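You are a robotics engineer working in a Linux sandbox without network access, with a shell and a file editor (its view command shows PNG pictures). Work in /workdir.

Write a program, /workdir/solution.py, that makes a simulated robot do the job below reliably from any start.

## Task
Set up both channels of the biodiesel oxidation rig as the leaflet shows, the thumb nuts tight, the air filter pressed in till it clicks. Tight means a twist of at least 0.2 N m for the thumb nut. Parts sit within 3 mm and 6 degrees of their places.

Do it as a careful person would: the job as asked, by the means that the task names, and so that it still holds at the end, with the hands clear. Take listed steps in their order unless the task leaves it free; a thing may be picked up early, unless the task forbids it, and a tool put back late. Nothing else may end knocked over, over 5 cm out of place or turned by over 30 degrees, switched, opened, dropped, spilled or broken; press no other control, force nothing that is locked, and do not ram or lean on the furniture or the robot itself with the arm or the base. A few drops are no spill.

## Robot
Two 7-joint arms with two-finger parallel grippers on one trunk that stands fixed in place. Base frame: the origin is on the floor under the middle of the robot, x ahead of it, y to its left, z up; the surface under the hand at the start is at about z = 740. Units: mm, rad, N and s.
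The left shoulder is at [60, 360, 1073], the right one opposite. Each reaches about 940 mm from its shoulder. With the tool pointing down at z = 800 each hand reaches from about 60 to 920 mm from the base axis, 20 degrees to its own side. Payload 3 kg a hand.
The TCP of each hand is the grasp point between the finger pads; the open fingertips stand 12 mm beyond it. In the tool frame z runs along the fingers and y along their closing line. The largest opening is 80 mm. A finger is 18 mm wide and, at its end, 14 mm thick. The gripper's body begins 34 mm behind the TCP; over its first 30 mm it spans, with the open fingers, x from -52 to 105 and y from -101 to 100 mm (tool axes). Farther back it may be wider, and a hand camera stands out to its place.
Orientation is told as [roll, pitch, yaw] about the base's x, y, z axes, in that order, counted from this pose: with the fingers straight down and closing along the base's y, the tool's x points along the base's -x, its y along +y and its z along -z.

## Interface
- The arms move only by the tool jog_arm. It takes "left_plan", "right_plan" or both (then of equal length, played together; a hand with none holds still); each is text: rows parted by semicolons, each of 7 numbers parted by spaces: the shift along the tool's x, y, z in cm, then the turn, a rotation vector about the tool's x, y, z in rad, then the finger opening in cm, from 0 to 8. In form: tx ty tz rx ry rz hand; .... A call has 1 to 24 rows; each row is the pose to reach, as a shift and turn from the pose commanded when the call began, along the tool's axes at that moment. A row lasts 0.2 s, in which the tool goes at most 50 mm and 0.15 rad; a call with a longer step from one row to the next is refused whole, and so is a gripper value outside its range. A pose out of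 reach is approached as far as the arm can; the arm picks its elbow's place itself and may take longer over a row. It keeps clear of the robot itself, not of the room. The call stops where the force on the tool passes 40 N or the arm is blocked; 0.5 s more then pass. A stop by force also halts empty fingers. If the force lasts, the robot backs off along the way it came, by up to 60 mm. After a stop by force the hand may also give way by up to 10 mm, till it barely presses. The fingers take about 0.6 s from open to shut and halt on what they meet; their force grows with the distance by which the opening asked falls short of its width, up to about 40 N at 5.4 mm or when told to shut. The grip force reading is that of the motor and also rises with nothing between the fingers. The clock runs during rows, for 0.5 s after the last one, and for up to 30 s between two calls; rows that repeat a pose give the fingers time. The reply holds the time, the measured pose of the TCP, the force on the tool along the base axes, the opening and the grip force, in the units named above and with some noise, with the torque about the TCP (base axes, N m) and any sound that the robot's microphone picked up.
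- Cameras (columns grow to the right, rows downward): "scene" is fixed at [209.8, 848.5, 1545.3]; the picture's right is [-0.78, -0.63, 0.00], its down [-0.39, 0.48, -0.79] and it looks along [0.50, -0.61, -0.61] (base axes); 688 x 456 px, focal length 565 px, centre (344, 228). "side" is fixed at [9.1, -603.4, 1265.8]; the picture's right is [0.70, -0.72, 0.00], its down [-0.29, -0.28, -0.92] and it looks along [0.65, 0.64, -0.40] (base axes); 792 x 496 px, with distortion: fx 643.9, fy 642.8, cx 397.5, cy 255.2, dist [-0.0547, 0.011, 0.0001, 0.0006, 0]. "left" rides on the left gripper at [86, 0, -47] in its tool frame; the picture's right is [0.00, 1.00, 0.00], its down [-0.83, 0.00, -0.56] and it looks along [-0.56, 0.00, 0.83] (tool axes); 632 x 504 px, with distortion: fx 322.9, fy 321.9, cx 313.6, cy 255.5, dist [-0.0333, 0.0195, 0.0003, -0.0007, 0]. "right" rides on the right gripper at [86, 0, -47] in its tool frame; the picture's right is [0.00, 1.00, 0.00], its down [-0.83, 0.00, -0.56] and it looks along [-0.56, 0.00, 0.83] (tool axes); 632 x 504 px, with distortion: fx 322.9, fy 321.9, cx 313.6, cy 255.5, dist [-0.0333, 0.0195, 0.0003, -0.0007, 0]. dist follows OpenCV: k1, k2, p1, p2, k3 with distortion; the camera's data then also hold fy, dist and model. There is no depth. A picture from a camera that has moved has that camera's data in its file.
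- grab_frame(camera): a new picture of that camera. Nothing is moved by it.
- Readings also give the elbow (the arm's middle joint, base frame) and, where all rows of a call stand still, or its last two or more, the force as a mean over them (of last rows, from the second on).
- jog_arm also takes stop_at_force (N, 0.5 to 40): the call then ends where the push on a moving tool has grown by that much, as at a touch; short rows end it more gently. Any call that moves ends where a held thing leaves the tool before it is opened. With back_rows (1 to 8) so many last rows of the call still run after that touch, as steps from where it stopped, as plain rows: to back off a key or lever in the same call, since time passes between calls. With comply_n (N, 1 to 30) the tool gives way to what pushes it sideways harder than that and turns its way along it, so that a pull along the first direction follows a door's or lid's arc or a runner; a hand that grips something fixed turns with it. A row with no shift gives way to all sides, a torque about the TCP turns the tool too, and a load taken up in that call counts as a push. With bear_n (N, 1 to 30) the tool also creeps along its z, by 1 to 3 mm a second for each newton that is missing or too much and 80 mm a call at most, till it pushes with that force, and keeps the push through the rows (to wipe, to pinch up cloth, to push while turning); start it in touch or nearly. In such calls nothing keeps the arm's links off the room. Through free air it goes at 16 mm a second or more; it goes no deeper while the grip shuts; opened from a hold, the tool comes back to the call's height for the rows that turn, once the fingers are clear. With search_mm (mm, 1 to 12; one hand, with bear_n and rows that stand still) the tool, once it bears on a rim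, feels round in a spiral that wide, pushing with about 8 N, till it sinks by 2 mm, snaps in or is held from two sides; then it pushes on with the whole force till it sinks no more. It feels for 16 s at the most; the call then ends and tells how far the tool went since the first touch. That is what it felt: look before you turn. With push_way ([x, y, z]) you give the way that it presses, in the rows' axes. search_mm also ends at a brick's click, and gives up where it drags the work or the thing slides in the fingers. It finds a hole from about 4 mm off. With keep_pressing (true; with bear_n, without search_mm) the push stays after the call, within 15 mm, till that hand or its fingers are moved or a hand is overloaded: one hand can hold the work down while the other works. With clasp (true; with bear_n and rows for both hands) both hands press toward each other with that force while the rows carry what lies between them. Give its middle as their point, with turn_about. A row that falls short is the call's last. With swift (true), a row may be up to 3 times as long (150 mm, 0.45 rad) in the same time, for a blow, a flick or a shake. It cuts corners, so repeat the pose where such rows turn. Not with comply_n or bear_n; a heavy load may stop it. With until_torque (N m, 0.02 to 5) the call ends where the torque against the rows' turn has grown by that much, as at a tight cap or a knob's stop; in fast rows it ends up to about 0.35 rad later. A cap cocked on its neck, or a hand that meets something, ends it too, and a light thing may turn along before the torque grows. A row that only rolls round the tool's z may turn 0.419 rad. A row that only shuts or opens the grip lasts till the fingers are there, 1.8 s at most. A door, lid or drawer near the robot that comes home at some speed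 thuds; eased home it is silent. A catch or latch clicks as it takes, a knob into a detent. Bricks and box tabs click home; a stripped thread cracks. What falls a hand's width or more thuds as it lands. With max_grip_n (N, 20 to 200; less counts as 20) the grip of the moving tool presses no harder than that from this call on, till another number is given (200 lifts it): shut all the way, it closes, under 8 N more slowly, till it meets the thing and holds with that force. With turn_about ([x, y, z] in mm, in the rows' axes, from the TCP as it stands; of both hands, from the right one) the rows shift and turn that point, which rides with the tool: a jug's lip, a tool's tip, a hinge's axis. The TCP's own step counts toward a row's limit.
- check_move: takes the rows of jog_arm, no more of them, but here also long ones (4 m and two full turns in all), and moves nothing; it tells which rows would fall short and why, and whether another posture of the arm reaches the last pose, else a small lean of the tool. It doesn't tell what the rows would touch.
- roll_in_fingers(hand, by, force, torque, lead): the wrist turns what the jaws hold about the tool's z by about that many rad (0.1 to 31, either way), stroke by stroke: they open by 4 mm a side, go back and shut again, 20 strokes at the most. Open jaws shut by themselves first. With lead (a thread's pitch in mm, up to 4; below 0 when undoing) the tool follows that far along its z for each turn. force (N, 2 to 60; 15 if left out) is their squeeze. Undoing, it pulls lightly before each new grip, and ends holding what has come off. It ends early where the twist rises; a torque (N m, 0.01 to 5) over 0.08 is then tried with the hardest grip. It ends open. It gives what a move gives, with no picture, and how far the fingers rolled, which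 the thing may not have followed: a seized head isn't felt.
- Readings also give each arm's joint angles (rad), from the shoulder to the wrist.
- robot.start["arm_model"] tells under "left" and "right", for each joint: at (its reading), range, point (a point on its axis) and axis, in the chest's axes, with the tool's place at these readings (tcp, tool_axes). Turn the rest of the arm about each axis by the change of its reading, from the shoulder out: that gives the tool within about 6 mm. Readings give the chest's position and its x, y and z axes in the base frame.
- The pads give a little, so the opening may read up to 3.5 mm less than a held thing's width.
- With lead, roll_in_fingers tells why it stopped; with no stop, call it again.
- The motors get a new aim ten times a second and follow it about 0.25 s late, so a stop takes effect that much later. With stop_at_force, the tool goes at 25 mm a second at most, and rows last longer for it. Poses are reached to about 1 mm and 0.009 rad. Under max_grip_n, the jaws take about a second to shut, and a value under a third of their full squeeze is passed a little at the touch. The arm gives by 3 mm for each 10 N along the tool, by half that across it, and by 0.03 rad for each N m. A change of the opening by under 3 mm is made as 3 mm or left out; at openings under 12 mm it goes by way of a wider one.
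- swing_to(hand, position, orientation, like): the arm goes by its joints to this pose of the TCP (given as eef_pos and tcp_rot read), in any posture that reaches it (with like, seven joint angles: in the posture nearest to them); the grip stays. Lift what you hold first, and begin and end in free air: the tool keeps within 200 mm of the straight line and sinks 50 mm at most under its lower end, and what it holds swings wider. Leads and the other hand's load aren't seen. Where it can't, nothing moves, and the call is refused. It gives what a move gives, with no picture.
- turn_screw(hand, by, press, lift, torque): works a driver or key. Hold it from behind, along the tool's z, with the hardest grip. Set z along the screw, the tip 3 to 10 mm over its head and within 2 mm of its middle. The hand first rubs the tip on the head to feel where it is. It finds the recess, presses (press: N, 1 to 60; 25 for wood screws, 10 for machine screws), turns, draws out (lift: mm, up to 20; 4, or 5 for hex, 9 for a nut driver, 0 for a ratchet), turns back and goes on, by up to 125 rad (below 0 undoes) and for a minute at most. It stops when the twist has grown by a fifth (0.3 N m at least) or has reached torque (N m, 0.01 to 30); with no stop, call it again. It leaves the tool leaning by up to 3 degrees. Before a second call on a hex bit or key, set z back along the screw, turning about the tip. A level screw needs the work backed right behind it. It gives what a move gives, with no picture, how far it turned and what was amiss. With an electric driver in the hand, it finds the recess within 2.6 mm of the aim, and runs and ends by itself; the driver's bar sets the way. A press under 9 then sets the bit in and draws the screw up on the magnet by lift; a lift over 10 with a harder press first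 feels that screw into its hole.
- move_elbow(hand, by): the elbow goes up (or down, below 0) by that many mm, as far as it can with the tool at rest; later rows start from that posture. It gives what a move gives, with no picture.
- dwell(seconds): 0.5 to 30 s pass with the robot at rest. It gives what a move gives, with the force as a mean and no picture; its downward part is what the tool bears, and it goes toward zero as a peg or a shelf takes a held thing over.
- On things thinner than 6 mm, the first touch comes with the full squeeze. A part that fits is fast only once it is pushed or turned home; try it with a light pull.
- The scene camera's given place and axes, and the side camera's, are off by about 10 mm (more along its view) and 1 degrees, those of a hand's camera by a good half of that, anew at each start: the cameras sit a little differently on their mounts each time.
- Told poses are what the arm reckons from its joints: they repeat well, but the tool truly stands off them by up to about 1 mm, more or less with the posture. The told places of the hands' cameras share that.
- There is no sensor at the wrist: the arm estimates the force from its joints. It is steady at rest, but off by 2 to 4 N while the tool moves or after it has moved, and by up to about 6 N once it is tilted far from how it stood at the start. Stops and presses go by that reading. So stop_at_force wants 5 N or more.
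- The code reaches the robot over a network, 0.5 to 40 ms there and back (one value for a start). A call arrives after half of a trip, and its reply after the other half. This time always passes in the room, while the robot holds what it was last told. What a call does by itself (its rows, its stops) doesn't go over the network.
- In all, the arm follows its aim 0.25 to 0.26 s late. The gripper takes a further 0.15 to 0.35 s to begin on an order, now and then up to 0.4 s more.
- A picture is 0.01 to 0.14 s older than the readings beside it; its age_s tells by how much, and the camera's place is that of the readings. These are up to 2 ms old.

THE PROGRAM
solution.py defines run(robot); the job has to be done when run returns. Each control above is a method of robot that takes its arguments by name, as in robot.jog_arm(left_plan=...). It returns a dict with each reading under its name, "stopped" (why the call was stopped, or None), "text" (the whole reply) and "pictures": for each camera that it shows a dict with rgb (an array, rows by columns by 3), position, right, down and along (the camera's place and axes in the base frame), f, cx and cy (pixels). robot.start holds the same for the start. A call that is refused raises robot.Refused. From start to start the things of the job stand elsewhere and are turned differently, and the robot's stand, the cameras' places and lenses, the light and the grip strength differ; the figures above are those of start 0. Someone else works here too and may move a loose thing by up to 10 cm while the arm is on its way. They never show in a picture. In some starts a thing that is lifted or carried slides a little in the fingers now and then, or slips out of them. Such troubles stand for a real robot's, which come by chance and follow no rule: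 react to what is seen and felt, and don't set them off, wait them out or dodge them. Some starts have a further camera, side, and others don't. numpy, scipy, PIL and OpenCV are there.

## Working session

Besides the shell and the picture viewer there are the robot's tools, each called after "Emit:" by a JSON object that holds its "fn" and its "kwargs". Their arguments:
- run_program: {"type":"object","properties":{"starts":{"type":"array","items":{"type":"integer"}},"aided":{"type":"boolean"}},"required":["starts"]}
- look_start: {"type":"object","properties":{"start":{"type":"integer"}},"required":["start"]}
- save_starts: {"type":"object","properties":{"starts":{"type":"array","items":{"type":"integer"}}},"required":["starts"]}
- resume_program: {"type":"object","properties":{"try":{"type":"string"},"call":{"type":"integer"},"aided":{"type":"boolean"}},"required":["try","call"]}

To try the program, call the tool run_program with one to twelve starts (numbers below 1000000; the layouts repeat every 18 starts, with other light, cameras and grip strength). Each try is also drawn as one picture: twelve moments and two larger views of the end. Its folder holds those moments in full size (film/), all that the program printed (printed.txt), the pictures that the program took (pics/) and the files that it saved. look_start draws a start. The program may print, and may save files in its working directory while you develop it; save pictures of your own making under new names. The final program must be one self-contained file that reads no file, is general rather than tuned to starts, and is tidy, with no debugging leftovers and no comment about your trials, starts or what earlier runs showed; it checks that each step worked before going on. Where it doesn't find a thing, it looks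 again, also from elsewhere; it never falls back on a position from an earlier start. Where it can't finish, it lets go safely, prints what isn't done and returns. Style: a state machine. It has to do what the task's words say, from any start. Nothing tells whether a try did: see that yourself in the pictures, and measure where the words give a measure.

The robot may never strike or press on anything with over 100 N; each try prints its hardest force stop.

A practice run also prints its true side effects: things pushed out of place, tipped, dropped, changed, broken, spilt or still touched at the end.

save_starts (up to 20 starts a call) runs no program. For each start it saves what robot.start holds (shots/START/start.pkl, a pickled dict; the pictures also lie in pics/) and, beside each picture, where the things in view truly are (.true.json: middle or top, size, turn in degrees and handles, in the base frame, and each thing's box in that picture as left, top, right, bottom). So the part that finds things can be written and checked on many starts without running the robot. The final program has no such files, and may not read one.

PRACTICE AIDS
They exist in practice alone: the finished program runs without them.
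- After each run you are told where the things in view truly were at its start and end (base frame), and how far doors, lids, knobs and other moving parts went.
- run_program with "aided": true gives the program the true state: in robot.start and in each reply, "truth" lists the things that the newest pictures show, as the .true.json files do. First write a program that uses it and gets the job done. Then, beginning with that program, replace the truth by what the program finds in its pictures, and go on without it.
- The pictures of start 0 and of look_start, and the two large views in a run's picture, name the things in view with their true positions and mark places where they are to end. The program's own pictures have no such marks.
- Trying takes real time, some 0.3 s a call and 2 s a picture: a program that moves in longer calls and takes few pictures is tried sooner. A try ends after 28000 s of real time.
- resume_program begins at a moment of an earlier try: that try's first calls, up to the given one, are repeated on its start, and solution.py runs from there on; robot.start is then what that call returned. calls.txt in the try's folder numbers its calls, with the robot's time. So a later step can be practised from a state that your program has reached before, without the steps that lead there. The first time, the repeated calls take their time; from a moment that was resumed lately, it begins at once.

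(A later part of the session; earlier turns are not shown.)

```bash
cd /workdir && cat src/f_job.py
```

```text
# ---------------------------------------------------------------- what is known of the bench

LOOSE = ("cover", "head", "cup", "sleeve", "nut")
LEAST_SHARE = {"tube": 0.4, "cup": 0.35, "nut": 0.65, "sleeve": 0.52, "cover": 0.62, "head": 0.62}


def note(*words):
    pass


class Part(Body):
    def __init__(self, name, T):
        super().__init__(SHAPES[name], T)
        self.name, self.kind = name, KINDS[name]
        self.least_share = LEAST_SHARE.get(name, 0.5)
        self.step = None

    @property
    def fallen(self):
        return lean_of(self.T) > 0.5


def spanning(a, b, offset):
    """The upright pose whose x axis runs from a to b, with their middle at offset on it."""
    return pose(*(a + b) / 2, np.arctan2(b[1] - a[1], b[0] - a[0])) @ pose(-offset)


def upright(T):
    return pose(*T[:3, 3], yaw_of(T))


def turns_of(name):
    return [pose(yaw=a) for a in (np.arange(0, 6.2, 0.3) if KINDS[name].facings else [0])]


def spread_of(name, held_up):
    """How far a part may be off a guess, standing on the bench or held up by a hole."""
    return 3, 3, 0.3 * held_up, 0.03 * held_up, 0.03 * held_up, 0.15 * bool(KINDS[name].facings)


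class Bench:
    """The rig, the racks and the parts, as last seen."""

    def __init__(self, rig):
        self.rig, self.racks, self.slots, self.parts = rig, [], [], []

    def scene(self, without=None):
        return [self.rig] + self.racks + [part for part in self.parts if part is not without]

    def free(self, *names):
        return [part for part in self.parts if part.name in names and part.step is None]

    def placed(self, name, side):
        return next(part for part in self.parts if part.step == (name, side))

    def lacking(self, name):
        return sum(step[0] == name for step in STEPS) - sum(part.name == name for part in self.parts)

    def seat(self, name, side):
        """The pose that a part has when it is home."""
        rig = self.rig.T
        if name in ("lance", "electrode", "bridge"):
            head, cover = self.placed("head", side).T, self.placed("cover", side).T
            if name == "lance":
                return spanning(apply(head, (-7, 0, 15)), apply(rig, (PORT_X, side * PORT_Y, 141)), 25) @ pose(z=-105)
            if name == "bridge":
                return spanning(apply(head, (7, 0, 15)), apply(cover, (12, 0, 23)), 0) @ pose(z=-14)
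            return pose(*apply(cover, (-9, 0, 15 - 58)))
        return rig @ {"filter": pose(AIR_X, 0, DECK - 12), "probe": pose(PROBE_X, 0, DECK - 36),
                      "sleeve": pose(0, side * WELL_Y, 10), "tube": pose(0, side * WELL_Y, 13),
                      "cup": pose(0, side * RING_Y, DECK), "cover": pose(0, side * RING_Y, 118, -side * np.pi / 2),
                      "head": pose(0, side * WELL_Y, 126, side * np.pi / 2), "nut": pose(0, side * POST_Y, 141)}[name]

    def hosts(self, name, side):
        """The parts that this one goes into."""
        names = {"lance": ("head",), "electrode": ("cover",), "bridge": ("head", "cover")}.get(name, ())
        return [self.placed(host, side) for host in names]

    def missing(self):
        return [name for name in KINDS if self.lacking(name) > 0]

    def is_vacant(self, body):
        """Whether a body is over the bench, and not inside anything known."""
        points = apply(body.T, body.shape.middle + 0.9 * (body.shape.skin[::5] - body.shape.middle))
        near = [other for other in self.scene() if np.linalg.norm(other.middle - body.middle) < other.shape.radius + body.shape.radius]
        inside = sum(other.shape.contains(apply(inv(other.T), points)).sum() for other in near)
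        return inside < 0.1 * len(points) and -220 < apply(inv(self.rig.T), body.middle)[0] < 170

    def find_racks(self, views, places):
        turns = [pose(yaw=yaw_of(self.rig.T) + a) for a in np.arange(-0.3, 0.31, 0.075)]
        for name, slots in SLOTS.items():
            if all(rack.shape is not SHAPES[name] for rack in self.racks):
                for share, found in seek(views, full_rack(name), self.scene(), places, turns, 30, 6, (6, 6, 0, 0, 0, 0.05),
                                         allowed=self.is_vacant):
                    note(name, share, untwist(found.T))
                    if share > 0.5:
                        self.racks.append(Body(SHAPES[name], found.T))
                        self.slots += [(kind, found.T @ slot) for kind, slot in slots]
                        self.parts += [Part(kind, found.T @ slot) for kind, slot in slots]

    def find_standing(self, name, looks, count, margin=0.0):
        """Add up to count parts that stand on the bench; looks are pairs of views and the places that they show."""
        found = [pair for views, places in looks for pair in seek(
            views, SHAPES[name], self.scene(), places, turns_of(name), 30, 3, spread_of(name, False), count, allowed=self.is_vacant)]
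        for share, body in sorted(found, key=lambda pair: -pair[0]):
            part = Part(name, body.T)
            note("standing", name, share, untwist(body.T), count and share > part.least_share + margin and self.is_vacant(part)) if share > part.least_share - 0.1 else None
            if count and share > part.least_share + margin and self.is_vacant(part):
                self.parts.append(part)
                count -= 1

    def find_in_hole(self, name, view, T, heights=(0.0,)):
        """Add a part that stands in the slot or seat T."""
        if all(np.linalg.norm((part.T - T)[:2, 3]) > 12 for part in self.parts if part.name == name):
            spread = np.add(spread_of(name, True), (0, 0, 2 * (len(heights) > 1), 0, 0, 0))
            turns = [pose(yaw=yaw_of(T)) @ R for R in turns_of(name)]
            for share, body in seek([view], SHAPES[name], self.scene(), [T[:3, 3]], turns, 4, 2, spread, heights=heights):
                part = Part(name, body.T)
                note("in hole", name, share, untwist(inv(T) @ body.T))
                if share > part.least_share:
                    self.parts.append(part)

    def find_fallen(self, name, views, spot, leaning):
        """Add a part that lies on the bench or on a rack near the spot, or leans there."""
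        places = [(x, y, BENCH) for x, y, _ in spot + grid(180, 60)]
        places += [apply(rack.T, (0, y, z)) for rack in self.racks for y in (-80, -27, 27, 80) for z in (42, 34)[:1 + leaning]]
        ups = FALLEN[name][0]
        if leaning:
            ups = [(np.sin(a) * np.cos(b), np.sin(a) * np.sin(b), np.cos(a)) for a in np.arange(0.15, 2.6, 0.3)
                   for b in (np.arange(0, 2 * np.pi, 0.45 / np.sin(a)) if KINDS[name].facings else [0])]
        share, body = seek_fallen(views, SHAPES[name], self.scene(), places, ups, self.is_vacant)
        note("fallen", name, leaning, share, body and (body.middle, lean_of(body.T)))
        if body and share > Part(name, body.T).least_share - 0.03:
            self.parts.append(Part(name, body.T))

    def locate(self, part, view):
        """Find a part again near its known place. Returns whether it is there."""
        body = Body(part.shape, part.T)
        spread = (3, 3, 0.5, 0.03, 0.03, 0.1) if part.fallen else spread_of(part.name, part.T[2, 3] > BENCH + 1)
        share = refit(view, body, self.scene(part), grid(6, 1.5), spread, part.middle if part.fallen else part.T[:3, 3])
        note("located", share, untwist(inv(part.T) @ body.T) * [1, 1, 1, 1e3, 1e3, 1e3])
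        if share > part.least_share:
            part.T = body.T
        return share > part.least_share

    def review(self, view, spot):
        """Strike the loose parts that have gone from this view, and add those that have come into it."""
        for part in self.free(*LOOSE):
            trial = Body(part.shape, part.T)
            (share,), (seen,) = fit([view], [trial], [Unknown([trial], (1.5, 1.5, 0, 0, 0, 0.03))], self.scene(part), (4, 2.5, 1.5))
            note("review", part.name, share, seen) if seen > 30 and share < 0.5 else None
            if seen > 60 and share < 0.2:
                self.parts.remove(part)
        places = [(x, y, BENCH) for x, y, _ in spot + grid(120, 60)]
        for name in LOOSE:
            if self.free(name) or self.lacking(name) > 0:
                self.find_standing(name, [([view], places)], max(self.lacking(name), 1), 0.1)


# ---------------------------------------------------------------- the job

CHANNELS = {1: " of channel A", -1: " of channel B", 0: ""}
STEPS = [("filter", 0), ("probe", 0), ("sleeve", -1), ("sleeve", 1), ("tube", -1), ("tube", 1), ("cup", 1), ("cup", -1),
         ("cover", -1), ("cover", 1), ("head", 1), ("head", -1), ("nut", -1), ("nut", 1), ("lance", -1), ("lance", 1),
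         ("electrode", 1), ("electrode", -1), ("bridge", 1), ("bridge", -1)]
THREAD_PITCH = 1.25
NUT_TORQUE = 0.45
SEATED = 2.5
MOST_SETBACKS = 10


class Job:
    """The state machine. Each state is a method that returns the next one."""

    def __init__(self, robot):
        self.robot = robot
        self.arms = {side: Arm(robot, name) for side, name in ((1, "left"), (-1, "right"))}
        self.arm = self.arms[1]
        self.bench = None
        self.todo = list(STEPS)
        self.setbacks = 0
        self.part = self.hold = None
        self.held = None    # the held part's pose in the tool's frame
        self.origin = None  # where the held part can be put back
        self.spot = None    # where a missing part is looked for first

    def run(self, state=None):
        state = state or self.find_rig
        while state:
            note("STATE", state.__name__, self)
            try:
                state = state()
            except Slipped:
                state = self.retry(self.recover)
            except (Blocked, self.robot.Refused):
                note("BLOCKED", sys.exc_info()[1], self.arm.reply["stopped"])
                state = self.retry(self.back_off)
        for name, side in self.todo:
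            print("Not done: the %s%s" % (KINDS[name].title, CHANNELS[side]))

    def retry(self, state):
        """Count a setback. Returns the state to go on with, or the way out once a step has had too many."""
        self.setbacks += 1
        note("SETBACK", self.setbacks, state.__name__)
        if self.setbacks <= MOST_SETBACKS:
            return state
        return self.finish if self.setbacks <= MOST_SETBACKS + 2 else None

    # ---- moving and looking

    def use(self, arm):
        """Make this the working arm, with the other one out of its way."""
        self.rest(self.arms[-arm.side])
        self.arm = arm

    def rest(self, arm):
        parked = tool_pose(arm.shoulder + (400, 40 * arm.side, -30))
        if np.linalg.norm((arm.goal - parked)[:3, 3]) > 30:
            self.travel(arm, parked)
            arm.raise_elbow()

    def travel(self, arm, target, opening=None):
        """Go up, over all that stands in the way, and down to the target; the fingers move only on high."""
        arm.local = arm.frame
        load = Body(self.part.shape, self.held) if self.held is not None and arm is self.arm else None
        points = obstacles(self.bench.scene(self.part if load else None))
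        corners = plan_way(arm, target, points, opening or arm.opening, load)
        if opening is not None:
            if opening > arm.opening and len(corners) > 1:
                arm.move(corners.pop(0))
            arm.opening = opening
        arm.move(*corners, step=35 if load else 48)

    def look(self, arm, hosts=()):
        """A picture, with its place set right by the fixed things in it."""
        view = arm.look()
        if self.held is not None and arm is self.arm:
            self.part.T = view.T @ inv(arm.mount) @ self.held
        unknowns = [Unknown([view], ARM_PLAY)] + [Unknown([host], (0.5, 0.5, 0.2, 0.003, 0.003, 0.02)) for host in hosts]
        before = view.T  # dev
        shares, seen = \
        fit([view], [self.bench.rig] + self.bench.racks + list(hosts), unknowns, self.bench.scene(), (4, 2.5, 2, 1.5))
        note("look", untwist(inv(before) @ view.T) * [1, 1, 1, 1e3, 1e3, 1e3], shares, seen, *[u.value for u in unknowns[1:]])
        arm.trust(view)
        return view

    # ---- states: getting to know the bench

    def first_views(self):
        """Views of the room's middle: those of the start, then new ones."""
        for arm in self.arms.values():
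            yield arm.view_of(self.robot.start["pictures"][arm.name])
        for x, yaw in ((500, -0.3), (620, -0.7), (420, 0)):
            for arm in self.arms.values():
                arm.move(tool_pose((x, 200 * arm.side, 1080), yaw * arm.side))
                yield arm.look()

    def find_rig(self):
        turns = [pose(yaw=a) for a in np.arange(-0.48, 0.5, 0.06)]
        places = [(x, y, BENCH) for x in range(560, 900, 100) for y in range(-300, 301, 100)]
        for view in self.first_views():
            for share, rig in seek([view], SHAPES["rig"], [], places, turns, 52, 6, (10, 10, 10, 0.03, 0.03, 0.05)):
                if share > 0.65:
                    self.bench = Bench(Body(SHAPES["rig"], pose(*rig.T[:2, 3], BENCH, yaw_of(rig.T))))
                    return self.calibrate
        return self.finish

    def calibrate(self):
        """Learn from views of the rig how each camera sits, and look over the bench with it."""
        rig, looks = self.bench.rig, []
        for side, arm in self.arms.items():
            self.use(arm)
            sightings = self.sight_rig(arm)
            if len(sightings) < 3:
                return self.retry(self.calibrate)
            told = arm.calibrate(sightings)
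            if side == 1:
                rig.T = told
            arm.frame = arm.local = rig.T @ inv(told)
            note("calibrated", len(sightings), untwist(inv(MOUNT) @ arm.mount), untwist(told))
            views = [sightings[-1][0]]
            views[0].T = arm.frame @ views[0].T
            for x, y in ((-140, 200), (-120, 330)):
                self.travel(arm, rig.T @ tool_pose((x, y * side, 250)))
                views.append(self.look(arm))
            places = [apply(rig.T, (x, y * side, 0)) for x in range(-200, 101, 60) for y in range(-60, 540, 60)]
            self.bench.find_racks(views[1:], places)
            looks.append((views, places))
        for name in LOOSE:
            self.bench.find_standing(name, looks, 2)
        self.spot = rig.T[:3, 3]
        return self.search

    def sight_rig(self, arm):
        """Views from several sides, each with the rig as that view alone places it."""
        rig, sightings = self.bench.rig, []
        spot = apply(rig.T, (-5, 25 * arm.side, 70))
        ahead = arm.azimuth(spot)
        for back, distance, yaw, pitch in ((0, 250, ahead + 1.4 * arm.side, 0), (0, 240, ahead, -0.45),
                                           (0, 250, ahead - 1.4 * arm.side, 0), (50, 290, 0, 0)):
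            self.travel(arm, facing(spot - (back, 0, 0), distance + 7 * self.setbacks, yaw, pitch))
            view = arm.look()
            found = seek([view], rig.shape, [], [rig.T[:3, 3]], [pose(yaw=yaw_of(rig.T))], 30, 3,
< truncated lines 306-379 >
...lan", self.part.name, h.arm.name, h.aim, h.merit, h.take[:3, 3], heading(h.take), h.put[:3, 3], heading(h.put), np.pi - lean_of(h.put))
                self.use(self.hold.arm)
                return self.approach
        self.part = wanted[0]
        return self.miss

    def approach(self):
        """Go over the part and make sure that it and its neighbours are where they were."""
        arm, part, hold, bench = self.arm, self.part, self.hold, self.bench
        over = raised(hold.take, max(50, BENCH + TALLEST_LOOSE + 20 - hold.take[2, 3]))
        self.travel(arm, over, min(hold.width + 16, WIDE_OPEN))
        view = self.look(arm)
        before, known = part.T, list(bench.parts)
        if not bench.locate(part, view):
            return self.miss
        bench.review(view, part.T[:3, 3])
        if bench.parts != known:
            self.spot = part.middle
            return self.retry(self.search)
        take = part.T @ inv(before) @ hold.take
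        if np.linalg.norm((take - hold.take)[:3, 3]) > 3:
            return self.retry(self.choose)
        hold.take = take
        return self.grasp

    def close_on(self, arm, hold, scene, spread):
        """Go the last bit to the hold and shut the fingers. Returns the part's pose in the tool's frame, or None."""
        part, near = self.part, arm.goal
        there = not arm.move(hold.take, step=6, stop_at_force=8) or np.linalg.norm((arm.tool - hold.take)[:3, 3]) < 2.5
        note("down", there, untwist(inv(hold.take) @ arm.tool))
        if there:
            arm.grip(0)
            note("gap", arm.gap, arm.force)
        if not there or not (-10 if hold.aim == "aside" else -4) < arm.gap - hold.width < 2:
            arm.grip(hold.width + TAKE)
            arm.move(near)
            return None
        view = self.look(arm)
        pushed = Unknown([part], spread, room_axes(part, arm.tool[:3, 3]))
        shares, seen = \
        fit([view], [part], [pushed], scene + [part], (8, 5, 3, 2, 1.5))
        note("gripped", shares, seen, pushed.value * [1, 1, 1, 1e3, 1e3, 1e3], apply(inv(view.T @ inv(arm.mount)) @ part.T, part.kind.grip))
        arm.load = arm.gap
        return inv(view.T @ inv(arm.mount)) @ part.T

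    def grasp(self):
        arm, part, hold = self.arm, self.part, self.hold
        arm.opening = min(hold.width + TAKE, WIDE_OPEN)
        arm.move(raised(hold.take, apply(part.T, part.shape.skin)[:, 2].max() + 18 - hold.take[2, 3]))
        lean = 0.02 * (part.name not in LOOSE or lean_of(part.T) > 0.01)
        self.held = self.close_on(arm, hold, self.bench.scene(part), (1, 1, 0.1 + 0.4 * part.fallen, lean, lean, 0.05))
        if self.held is None:
            return self.retry(self.approach)
        self.origin = part.T
        if hold.aim != "seat":
            return self.move_aside if hold.aim == "aside" else self.present
        entered = np.linalg.norm(self.off_seat()[:2]) < 2.5 and self.off_seat()[2] < part.kind.entries[0]
        return self.insert if entered else self.carry

    def present(self):
        """Hold a fallen part out to the other hand, its top first."""
        meeting = apply(self.bench.rig.T, (-150, 0, 245)) * (1, 0, 1)
        tilt = min(np.arccos(-self.held[2, 2]), np.pi / 2)
        self.travel(self.arm, tool_pose(meeting, -self.arm.side * np.pi / 2, -tilt))
        self.see_held()
        return self.take_over

    def take_over(self):
        """The other hand takes the part by its usual grip."""
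        giver, taker, part = self.arm, self.arms[-self.arm.side], self.part
        scene = self.bench.scene(part) + [hand_body(giver)]
        hold = self.plan([taker], obstacles(scene))
        if hold is None:
            return self.retry(self.put_back)
        note("taker", hold.aim, hold.merit, untwist(inv(giver.tool) @ hold.take), heading(hold.take), heading(hold.put), np.pi - lean_of(hold.put))
        grip, held = inv(part.T) @ hold.take, None
        taker.local, taker.opening = taker.frame, min(hold.width + TAKE, WIDE_OPEN)
        taker.move(part.T @ pose(z=110) @ grip, part.T @ pose(z=35) @ grip)
        view, shifts = self.look(taker), grid(4, 1.3, np.linspace(-4, 4, 7))
        if refit(view, part, scene + [part], shifts, (1.5, 1.5, 1.5, 0.02, 0.02, 0.02), hold.take[:3, 3]) > part.least_share - 0.1:
            note("offered", untwist(inv(hold.take) @ part.T @ grip) * [1, 1, 1, 1e3, 1e3, 1e3])
            hold.take = part.T @ grip
            taker.move(part.T @ pose(z=28) @ grip)
            held = self.close_on(taker, hold, scene, (0.7, 0.7, 0.7, 0.02, 0.02, 0.02))
        if held is None:
            taker.move(part.T @ pose(z=110) @ grip)
            self.rest(taker)
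            return self.retry(self.put_back if self.setbacks % 2 else self.present)
        giver.load = None
        giver.grip(self.hold.width + 14)
        self.arm, self.hold, self.held = taker, hold, held
        self.origin = next(free_spots(taker, part, self.bench.rig.T, obstacles(self.bench.scene(part))), upright(self.origin))
        giver.move(giver.goal @ pose(z=-90), step=20)
        self.rest(giver)
        return self.move_aside if hold.aim == "aside" else self.carry

    def move_aside(self):
        self.set_down(self.hold.put)
        self.part.T = pose(*self.part.T[:2, 3], BENCH, yaw_of(self.part.T))
        return self.retry(self.choose)

    def put_back(self):
        self.set_down(self.origin @ inv(self.held))
        return self.choose

    def set_down(self, tool):
        self.travel(self.arm, raised(tool, 15 if self.part.name in LOOSE else 50))
        self.arm.move(raised(tool, -2), step=2, stop_at_force=8)
        self.let_go(TAKE)

    def let_go(self, room):
        arm = self.arm
        self.part.T = arm.tool @ self.held
        self.held = arm.load = None
        arm.grip(self.hold.width + room)
        arm.move(raised(arm.goal, 45), step=15)

    # ---- states: bringing it home

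    def home(self):
        """The tool's pose that brings the held part to its seat."""
        seat = self.bench.seat(*self.todo[0])
        if self.part.kind.facings:
            options = [seat] + [seat @ pose(yaw=np.pi)] * (self.part.name == "bridge")
            return min((T @ inv(self.held) for T in options), key=lambda T: abs(wrap(heading(T) - heading(self.hold.put))))
        return seat @ pose(yaw=heading(self.hold.put) - heading(seat @ inv(self.held))) @ inv(self.held)

    def off_seat(self):
        return (self.arm.tool @ self.held - self.home() @ self.held)[:3, 3]

    def see_held(self, hosts=()):
        """Find in a new picture how the part sits in the fingers; it may have slid there."""
        part, others = self.part, self.bench.scene(self.part)
        view = self.look(self.arm, hosts)
        tool = view.T @ inv(self.arm.mount)
        part.T = tool @ self.held
        shifts = np.array([x * tool[:3, 0] - z * UP for x in np.arange(-3, 3.1, 0.75) for z in np.arange(-3, 15, 0.75)])
        swings = np.arange(-0.6, 0.61, 0.025)
        guesses = [Body(part.shape, tool @ turn(y=a) @ self.held) for a in swings]
        scores = np.array([edge_match([view], body, others, shifts, 1) for body in guesses])
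        scores -= 0.05 * np.abs(shifts @ tool[:3, 0]) + np.minimum(0.8 * np.abs(swings), 0.12)[:, None]
        k, n = np.unravel_index(scores.argmax(), scores.shape)
        slid = Body(part.shape, pose(*shifts[n]) @ guesses[k].T)
        shares = [fit([view], [body], [Unknown([body], spread, inv(body.T) @ tool)], others + [body], (4, 2.5, 2, 1.5))[0][0]
                  for body, spread in ((part, (0.4, 0.3, 0.4, 0.005, 0.01, 0.01)), (slid, (0.3, 0.3, 1, 0.005, 0.015, 0.01)))]
        note("in hand", *shares, *[untwist(inv(tool) @ b.T @ inv(self.held)) * [1, 1, 1, 1e3, 1e3, 1e3] for b in (part, slid)], "SLID" * int(shares[1] > shares[0] + 0.1))
        if shares[1] > shares[0] + 0.1:
            part.T = slid.T
        self.held = inv(tool) @ part.T

    def carry(self):
        self.travel(self.arm, raised(self.home(), self.part.kind.entries[0] + 12))
        return self.align

    def align(self):
        self.see_held(self.bench.hosts(*self.todo[0]))
        self.arm.move(raised(self.home(), self.part.kind.entries[0] + 4))
        note("hover", self.off_seat())
        return self.insert

    def lower(self, home):
        """Go down the seat's axis till something is felt, slowly wherever the part enters something."""
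        kind = self.part.kind
        height, bottom, poses = self.arm.goal[2, 3] - home[2, 3], kind.short or -5, []
        while height > bottom:
            ahead = [height - mark - 2.5 for mark in kind.entries + (0,) if height > mark - 2.5]
            height = max(height - np.clip(min(ahead, default=0), 1.5, 25), bottom)
            poses.append(raised(home, height))
        stopped = \
        self.arm.play(poses, stop_at_force=8)
        note("lowered", bool(stopped), self.off_seat(), self.arm.force)

    def insert(self):
        """Lower the part into its seat, and feel for the way wherever it catches."""
        arm, part, kind, aside = self.arm, self.part, self.part.kind, np.zeros(2)
        enough = kind.entries[0] + 1 if part.name == "nut" else kind.short + SEATED
        for nudge in (2, -2, 4, -4, 0):
            self.lower(pose(*aside) @ self.home())
            if not -3 < self.off_seat()[2] < enough:
                self.see_held()
            left, held = self.off_seat()[2], self.held
            if left < enough:
                break
            if left > 100:    # a leg that long would swing in the fingers if it were dragged
                aside = apply(pose(yaw=heading(arm.tool) + 0.8 * self.setbacks), (nudge, 0, 0))[:2]
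                arm.move(raised(arm.goal, 4), raised(pose(*aside) @ self.home(), kind.entries[0] + 4))
                continue
            arm.play([arm.goal] * 2, bear_n=10, search_mm=min(4 + self.setbacks, 7), push_way=list(-arm.tool[2, :3]))
            note("searched", self.off_seat(), arm.force, arm.reply["stopped"])
            if self.off_seat()[2] > max(enough, 5):
                self.see_held()
            if self.off_seat()[2] > max(left - 1.5, enough) or lean_of(inv(held) @ self.held) > 0.05:
                break
            aside = self.off_seat()[:2]
        if -3 < self.off_seat()[2] < max(enough, 5):
            return self.tighten if part.name == "nut" else self.release
        arm.move(raised(arm.goal, kind.entries[0] + 12 - self.off_seat()[2]), step=10)
        return self.retry(self.put_back if self.setbacks % 4 == 3 else self.carry)

    def tighten(self):
        """Run the nut down its stud till the twist is reached."""
        arm, tight = self.arm, False
        arm.load = None
        for _ in range(6):
            angle = min((self.off_seat()[2] + 2) / THREAD_PITCH * 2 * np.pi, 31)
            if tight or angle < 1:
                break
            arm.read(self.robot.roll_in_fingers(hand=arm.name, by=angle, force=15, torque=NUT_TORQUE, lead=THREAD_PITCH))
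            arm.resync()
            tight = "rose to the torque" in arm.reply["text"]
            note("rolled", arm.reply["text"].splitlines()[-3:], self.off_seat())
        self.let_go(TAKE)
        return self.check if tight else self.miss

    def release(self):
        self.let_go(LET_GO)
        return self.press if self.part.name == "filter" else self.check

    def press(self):
        """Push the filter in with the shut fingertips till it clicks."""
        part, points = self.part, obstacles(self.bench.scene(self.part))
        part.T = self.bench.seat(*self.todo[0])
        top = apply(part.T, (0, 0, part.shape.hi[2] + 12))
        options = [(arm, tool_pose(top, yaw)) for arm in self.arms.values() for yaw in np.arange(-3.1, 3.1, 0.05)]
        arm, tool = max(options, key=lambda option: rate(*option, 60, hand_boxes(0), points))
        self.use(arm)
        self.travel(arm, raised(tool, 40), 0.0)
        if not self.in_place(self.look(arm), 9):
            return self.miss
        arm.heard = ""
        arm.move(raised(tool, 14))
        arm.move(raised(tool, -3), step=1.5, stop_at_force=6)
        note("touched", (arm.tool - tool)[:3, 3], arm.force, arm.heard)
        arm.play([arm.goal] * 10, bear_n=28)
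        note("pressed", (arm.tool - tool)[:3, 3], arm.force, arm.heard)
        if not clicked(arm.heard):
            arm.play([raised(tool, -depth) for depth in range(1, 17)])
            note("pressed harder", (arm.tool - tool)[:3, 3], arm.force, arm.heard)
        arm.move(raised(tool, 40))
        return self.check if clicked(arm.heard) else self.retry(self.press)

    def in_place(self, view, height=SEATED):
        """Whether the view shows the part in its seat, no higher over it than so much."""
        part, seat = self.part, self.bench.seat(*self.todo[0])
        if part.name == "bridge" and abs(wrap(yaw_of(part.T) - yaw_of(seat))) > np.pi / 2:
            seat = seat @ pose(yaw=np.pi)
        shifts = np.outer(np.arange(-1.5, 15, 0.75), UP)
        scores = edge_match([view], Body(part.shape, seat), self.bench.scene(part), shifts, 1) - 0.01 * np.abs(shifts[:, 2])
        part.T = pose(*shifts[scores.argmax()]) @ seat
        spread = 1.5, 1.5, 1.5, 0.02, 0.02, 0.05 * bool(part.kind.facings)
        (share,), (seen,) = fit([view], [part], [Unknown([part], spread)], self.bench.scene())
        off = untwist(inv(seat) @ part.T)
        note("check", share, seen, off * [1, 1, 1, 1e3, 1e3, 1e3])
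        return share > part.least_share and np.linalg.norm(off[:2]) < 3 and off[2] < height and np.linalg.norm(off[3:]) < 0.09

    def check(self):
        part = self.part
        if not self.in_place(self.look(self.arm)):
            return self.miss
        part.T = pose(*part.T[:2, 3], self.bench.seat(*self.todo[0])[2, 3], yaw_of(part.T))
        part.step, self.setbacks = self.todo.pop(0), 0
        return self.choose

    # ---- states: after a mishap, and at the end

    def recover(self):
        """The part has slipped out of the fingers."""
        self.part.T = self.arm.tool @ self.held
        self.part.T[2, 3] = min(self.part.T[2, 3], BENCH + 30)
        self.held = None
        for arm in self.arms.values():
            arm.load = None
        return self.miss

    def back_off(self):
        """The arm has met something."""
        self.arm.play([raised(self.arm.goal, height) for height in (10, 25, 45)])
        if self.held is not None:
            return {"seat": self.carry, "aside": self.move_aside, "over": self.put_back}[self.hold.aim]
        return self.find_rig if self.spot is None else self.search

    def finish(self):
        """Put back what is held, and take the hands away."""
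        if self.held is not None and self.arm.gap > 5:
            self.set_down(self.origin @ inv(self.held))
        self.held = None
        if self.bench:
            self.rest(self.arm)
        return None


def clicked(sounds):
    return "snap" in sounds or "click" in sounds
```

```bash
cd /workdir && cat src/e_planning.py
```

```text
# ---------------------------------------------------------------- holds and ways

@dataclass(frozen=True)
class Kind:
    """How a part is handled."""
    title: str
    grip: tuple          # the TCP's place on it
    width: float         # its width there
    entries: tuple       # heights over its seat at which it enters something, the first one first
    facings: tuple = ()  # the tool's possible headings on it, the better one first; none if it is round
    flat: bool = False   # whether it is too low for a leaning hand
    slack: float = 0.0   # how much higher it may be gripped
    short: float = 0.0   # how far over its seat the hand leaves it, to be pressed or screwed home


@dataclass
class Hold:
    """An arm's poses for taking a part and for putting it down, and the part's width in that grip."""
    merit: float
    arm: Arm
    take: np.ndarray
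    put: np.ndarray
    width: float
    aim: str = "seat"    # or "aside" for a free spot, or "over" for the other hand


TAKE, LET_GO = 9.0, 5.0    # how much wider than a part the fingers stand
TALLEST_LOOSE = 70.0
ENDWISE = (np.pi, 0.0)
ACROSS = tuple(end + a for end in ENDWISE for a in (0, -0.12, 0.12, -0.24, 0.24))
KINDS = {"filter": Kind("air filter", (0, 0, 62), 22, (12,), short=8),
         "probe": Kind("temperature probe", (0, 0, 62), 14, (36,), slack=3),
         "sleeve": Kind("heat sleeve", (0, 0, 60), 46, (45,), slack=2),
         "tube": Kind("reaction tube", (0, 0, 112), 32, (55,)),
         "cup": Kind("measuring cup", (0, 0, 64), 50, (8,)),
         "cover": Kind("cup cover", (0, 0, 16.5), 54, (27, 7), ACROSS, flat=True),
         "head": Kind("tube head", (0, 0, 17), 38, (19, 7), ACROSS, flat=True),
         "nut": Kind("thumb nut", (0, 0, 16), 26, (11,), flat=True),
         "lance": Kind("air lance", (25, 0, 142.5), 12, (105, 12), ENDWISE[::-1]),
         "electrode": Kind("electrode", (0, 0, 78), 18, (58,), slack=4),
         "bridge": Kind("vapour bridge", (0, 0, 51.5), 12, (14,), ENDWISE)}


# For a part that has fallen over: the directions on it that point up when it lies on a level,
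# the heights on it where a hand leaves its usual grip free for the other hand, and its width there.
SIDE, BOTTOM = (1, 0, 0), (0, 0, -1)
FALLEN = {"filter": ([SIDE], (30, 22), 22), "probe": ([SIDE], (38,), 14), "electrode": ([SIDE], (46, 34, 22), 12),
          "sleeve": ([(1, 0, 0.07), BOTTOM], (22, 12, 30), 40), "tube": ([SIDE], (60, 40, 76, 22), 32),
          "cup": ([SIDE, BOTTOM], (24, 14, 34), 50), "nut": ([SIDE, BOTTOM], (0.5, 5), 26),
          "cover": ([(0.24, 0, -0.97)], (-6,), 42), "head": ([BOTTOM], (-6,), 24),
          "lance": ([(0, 1, 0), (0, -1, 0)], (108,), 59.7), "bridge": ([(0, 1, 0)], (17,), 65.7)}


def hand_boxes(opening):
    """The room that the hand takes, as boxes in the tool's frame."""
    boxes = [(-19, -101, -200, 19, 101, -34), (-52, -18, -200, -19, 18, -44), (72, -15, -200, 106, 15, -46),
             (19, -6, -200, 72, 6, -60), (-55, -55, -200, 55, 55, -95)]
    for thickness, tip in ((15, 12), (17.5, 5), (20, -1), (23, -8), (27, -15)):
        boxes += [(-10, opening / 2, -34, 10, opening / 2 + thickness, tip),
                  (-10, -opening / 2 - thickness, -34, 10, -opening / 2, tip)]
    return np.array(boxes, float)


def hand_body(arm):
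    shape = Shape()
    shape.boxes = hand_boxes(arm.gap)
    return Body(shape.done(), arm.tool)


def lowest(T, boxes):
    return T[2, 3] + np.minimum(boxes[:, :3] * T[2, :3], boxes[:, 3:] * T[2, :3]).sum(1).min()


def clearance(points, T, boxes, most=20.0):
    """The distance from the points to the boxes at pose T, up to most."""
    q = apply(inv(T), points)
    q = q[((q > boxes[:, :3].min(0) - most) & (q < boxes[:, 3:].max(0) + most)).all(1)]
    for box in boxes:
        gaps = np.maximum(np.maximum(box[:3] - q, q - box[3:]), 0)
        most = np.sqrt((gaps ** 2).sum(1).min(initial=most ** 2))
    return most


def obstacles(bodies):
    return np.vstack([apply(body.T, body.shape.skin) for body in bodies])


def rate(arm, tool, lift, boxes, points, most_turn=WRIST_TURN):
    """The merit of a tool pose, up to 10, from the room and the reach that it leaves; below 0 it can't be used."""
    spare = min(arm.spare_reach(tool, most_turn), arm.spare_reach(raised(tool, lift), most_turn) + 3)
    room = clearance(points, tool, boxes, 7.0) if spare > 5 else 0
    if room < 1.8:
        return -1.0
    return room + 0.15 * min(spare, 20) - 0.3 * abs(arm.winding(tool) - arm.azimuth(tool[:3, 3]))


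def grips(arm, kind, T, rise, pitch, opening, points):
    """The tool's poses on a part at T, each with its merit."""
    grip = np.add(kind.grip, (0, 0, rise))
    middle = apply(T, grip)
    near = points[(np.linalg.norm(points[:, :2] - middle[:2], axis=1) < 135) & (points[:, 2] > middle[2] - 30)]
    if pitch:
        near = np.vstack([near, near - 20 * UP])
    boxes, lift = hand_boxes(opening), max(BENCH + 170 - T[2, 3], 0)
    tools = [T @ tool_pose(grip, yaw, pitch) for yaw in kind.facings or np.linspace(-np.pi, np.pi, 144, endpoint=False)]
    return [(rate(arm, tool, lift, boxes, near), tool) for tool in tools]


def plan_hold(arm, kind, start, seat, points, to_beat=-9.0):
    """The best hold for bringing a part from start to seat, or None."""
    best = None
    for pitch in (0,) if kind.flat else (0, -0.08, 0.08, -0.16, 0.16, -0.24, 0.24, -0.32, 0.32, -0.4, 0.4):
        for rise in np.unique((0, kind.slack)):
            cost = 12 * abs(pitch) + 0.2 * rise
            if 10 - cost < to_beat + 0.5:
                continue
            puts = grips(arm, kind, seat, rise, pitch, kind.width + LET_GO, points)
            if max(merit for merit, _ in puts) <= max(to_beat + cost, 0):
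                continue
            takes = grips(arm, kind, start, rise, pitch, kind.width + TAKE, points)
            if not kind.facings:
                takes, puts = ([max(options, key=lambda option: option[0])] for options in (takes, puts))
            for rank, ((a, take), (b, put)) in enumerate(zip(takes, puts)):
                merit = min(a, b) - cost - 0.2 * rank
                if min(a, b) > 0 and merit > to_beat:
                    best, to_beat = Hold(merit, arm, take, put, kind.width), merit
    return best


def plan_shift(arm, part, spot, points):
    """The best hold for moving a part to a spot on the bench, a plate by any grip that is firm; or None."""
    if not part.kind.facings:
        return plan_hold(arm, part.kind, part.T, spot, points)
    best, outline = None, part.shape.samples[part.shape.samples[:, 2] == 15, :3]
    points = points[np.minimum(*(np.linalg.norm(points - T[:3, 3], axis=1) for T in (part.T, spot))) < 200]
    for yaw in np.arange(-np.pi, np.pi, 0.05):
        hold = tool_pose((0, 0, part.kind.grip[2]), yaw)
        q = apply(inv(hold), outline)
        a, b = q[q[:, 1].argmin()], q[q[:, 1].argmax()]
        width, skew = b[1] - a[1], abs(b[0] - a[0])
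        for pitch in (0, -0.2, 0.2, -0.4, 0.4) if width < WIDE_OPEN - 3 and skew < 19 else ():
            cost, boxes = 0.3 * skew + 8 * abs(pitch), hand_boxes(min(width + TAKE, WIDE_OPEN))
            if best is None or 10 - cost > best.merit:
                take, put = (T @ hold @ pose(*(a + b)[:2] / 2, 6) @ turn(y=pitch) @ pose(z=-6) for T in (part.T, spot))
                merit = min(rate(arm, T, 100, boxes, points) for T in (take, put))
                if merit > 0 and (best is None or merit - cost > best.merit):
                    best = Hold(merit - cost, arm, take, put, width)
    return best


def free_spots(arm, part, rig, points):
    """Places on the arm's side of the bench that have room for the part."""
    spots = [pose(*apply(rig, (x, y * arm.side, 0))) for y in range(230, 480, 30) for x in (-120, -160, -80)]
    around = np.array([[-1, -1, 0, 1, 1, 1]]) * (np.tile([part.shape.hi[0], part.shape.hi[0], part.shape.hi[2]], 2))
    return (spot for spot in spots if clearance(points, spot, around) > 12)


def plan_aside(arms, others, part, seat, rig, points):
    """A hold for moving a part to a free spot from which one of the others can bring it to its seat; or None."""
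    for arm in arms:
        for spot in free_spots(arm, part, rig, points):
            spot = spot @ pose(yaw=yaw_of(seat))
            if any(plan_hold(other, part.kind, spot, seat, points) for other in others):
                hold = plan_shift(arm, part, spot, points)
                if hold:
                    hold.aim = "aside"
                    return hold
    return None


def spare_grips(part):
    """The tool's poses on a fallen part, with the camera away from the part's top, each with its cost."""
    _, heights, width = FALLEN[part.name]
    axis, on_end = part.T[:3, 2], part.T[2, 2] < -0.9
    for angle in part.kind.facings or np.arange(0, 2 * np.pi, 0.1):
        closing = part.T[:3, :3] @ (np.cos(angle), np.sin(angle), 0)
        along = axis if on_end else unit(closing * closing[2] - UP)
        R = np.eye(4)
        R[:3, :3] = np.c_[np.cross(closing, along), closing, along]
        if abs(closing[2]) < 0.45 and R[:3, 0] @ axis < 0.01:
            for (rank, height), pitch in product(enumerate(heights), (0,) if on_end else (0, 0.2, -0.2, 0.4, -0.4)):
                take = pose(*apply(part.T, (part.kind.grip[0], 0, height))) @ R @ turn(y=pitch)
                least = max(BENCH + 1.5 - lowest(take, hand_boxes(min(width + TAKE, WIDE_OPEN))), 0) / -take[2, 2]
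                for rise in np.arange(least, 1 if on_end else 9.6, 2):
                    yield 0.5 * rank + 6 * abs(pitch) + 6 * abs(closing[2]) + 0.3 * rise, take @ pose(z=-rise)


def plan_rescue(arms, part, points):
    """The best hold for lifting a fallen part and holding it out to the other hand; or None."""
    best, width = None, FALLEN[part.name][2]
    boxes = hand_boxes(min(width + TAKE, WIDE_OPEN))
    points = points[np.linalg.norm(points - part.middle, axis=1) < 220]
    for (cost, take), arm in product(sorted(spare_grips(part), key=lambda pair: pair[0]), arms):
        if best is None or 10 - cost > best.merit:
            merit = rate(arm, take, 150, boxes, np.vstack([points, points - 20 * UP]), np.pi)
            if merit > 0 and (best is None or merit - cost > best.merit):
                best = Hold(merit - cost, arm, take, take, width, "over")
    return best


def plan_way(arm, target, points, opening, load):
    """Corners of the lowest clear way to the target; load is a body given in the tool's frame."""
    start, boxes = arm.goal, hand_boxes(opening)
    below = max(12, apply(load.T, load.shape.skin)[:, 2].max()) if load else 12
    for height in np.arange(max(min(start[2, 3], target[2, 3]), BENCH + TALLEST_LOOSE + below + 8), 1150, 8):
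        a, b = (raised(T, max(height - T[2, 3], 0)) for T in (start, target))
        high = points[points[:, 2] > height - (170 if load else 50)]
        if all(clearance(high, T, boxes) > 12 and
               (load is None or clearance(high, T @ load.T, load.shape.bounds) > 12)
               for T in [a] + arm.way(a, b, 15)):
            break
    corners = [a] * bool(height > start[2, 3]) + [b] * bool(height > target[2, 3])
    return corners + [target]
```

```bash
cd /workdir && sed -n 300,385p src/f_job.py
```

```text
        ahead = arm.azimuth(spot)
        for back, distance, yaw, pitch in ((0, 250, ahead + 1.4 * arm.side, 0), (0, 240, ahead, -0.45),
                                           (0, 250, ahead - 1.4 * arm.side, 0), (50, 290, 0, 0)):
            self.travel(arm, facing(spot - (back, 0, 0), distance + 7 * self.setbacks, yaw, pitch))
            view = arm.look()
            found = seek([view], rig.shape, [], [rig.T[:3, 3]], [pose(yaw=yaw_of(rig.T))], 30, 3,
                         (10, 10, 10, 0.03, 0.03, 0.03), heights=(-8, 0, 8))
            sightings += [(view, body) for share, body in found if share > 0.6]
        return sightings

    def views_of(self, spot):
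        """Views of a spot on the bench from up to three sides."""
        arm = self.arms[1 if spot[1] > 0 else -1]
        for yaw in (0, 1.3, -1.3):
            tool = facing(spot, 240, arm.azimuth(spot) + yaw)
            while clearance(obstacles(self.bench.scene()), tool, hand_boxes(WIDE_OPEN)) < 20:
                tool = raised(tool, 10)
            if arm.spare_reach(tool) > 0 and self.bench.missing():
                self.use(arm)
                self.travel(arm, tool)
                yield self.look(arm)

    def search(self):
        """Look at one place after another till no part is missing."""
        bench, (wanted, side) = self.bench, self.todo[0]
        spots = [apply(bench.rig.T, (x, y, 20)) for x in (-120, 40) for y in range(-525, 526, 150)]
        spots.sort(key=lambda spot: np.linalg.norm(spot - self.spot))
        for spot in [self.spot] + spots[:4] + [self.spot] + spots[4:]:
            views = []
            for view in self.views_of(spot):
                note("search", bench.missing(), spot)
                views.append(view)
                bench.find_racks([view], [(x, y, BENCH) for x, y, _ in spot + grid(120, 60)])
                for name, slot in bench.slots:
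                    if bench.lacking(name) > 0:
                        bench.find_in_hole(name, view, slot)
                if bench.lacking(wanted) > 0:
                    bench.find_in_hole(wanted, view, bench.seat(wanted, side), np.arange(0, KINDS[wanted].entries[-1], 2.0))
                bench.review(view, spot)
            for leaning in (False, True)[:1 + (spot is self.spot)]:
                for name in bench.missing():
                    bench.find_fallen(name, views, spot, leaning)
        return self.choose if bench.free(wanted) else self.finish

    def miss(self):
        """The part is not where it should be."""
        self.spot = self.part.middle
        if self.part in self.bench.parts:
            self.bench.parts.remove(self.part)
        return self.retry(self.search)

    # ---- states: taking a part

    def plan(self, arms, points):
        """The best hold of these arms for bringing the part to its seat, else to a free spot; or None."""
        part, hold = self.part, None
        name, side = next(step for step in self.todo if step[0] == part.name)
        seat = raised(self.bench.seat(name, side), part.kind.short)
        for arm in arms if self.todo[0][0] == name else ():
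            hold = plan_hold(arm, part.kind, part.T, seat, points, hold.merit + 1 if hold else -9) or hold
        if hold is None and name in LOOSE:
            hold = plan_aside(arms, self.arms.values(), part, seat, self.bench.rig.T, points)
        return hold

    def choose(self):
        """Pick the part and the hold for the next step; if it is hemmed in, a neighbour to move aside."""
        if not self.todo:
            return self.finish
        bench, (name, side) = self.bench, self.todo[0]
        wanted = sorted(bench.free(name), key=lambda part: -side * part.T[1, 3])
        if not wanted:
            return self.retry(self.search)
        distances = {part: np.linalg.norm(part.middle - wanted[0].middle) for part in bench.free(*LOOSE) if part not in wanted}
        for self.part in wanted + sorted((part for part in distances if distances[part] < 130), key=distances.get):
            near = side if self.part in wanted and side else 1 if self.part.T[1, 3] > 0 else -1
            arms, points = (self.arms[near], self.arms[-near]), obstacles(bench.scene(self.part))
            self.hold = plan_rescue(arms, self.part, points) if self.part.fallen else self.plan(arms, points)
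            if self.hold:
                h = self.hold  # dev
                note("plan", self.part.name, h.arm.name, h.aim, h.merit, h.take[:3, 3], heading(h.take), h.put[:3, 3], heading(h.put), np.pi - lean_of(h.put))
                self.use(self.hold.arm)
                return self.approach
        self.part = wanted[0]
        return self.miss

    def approach(self):
```

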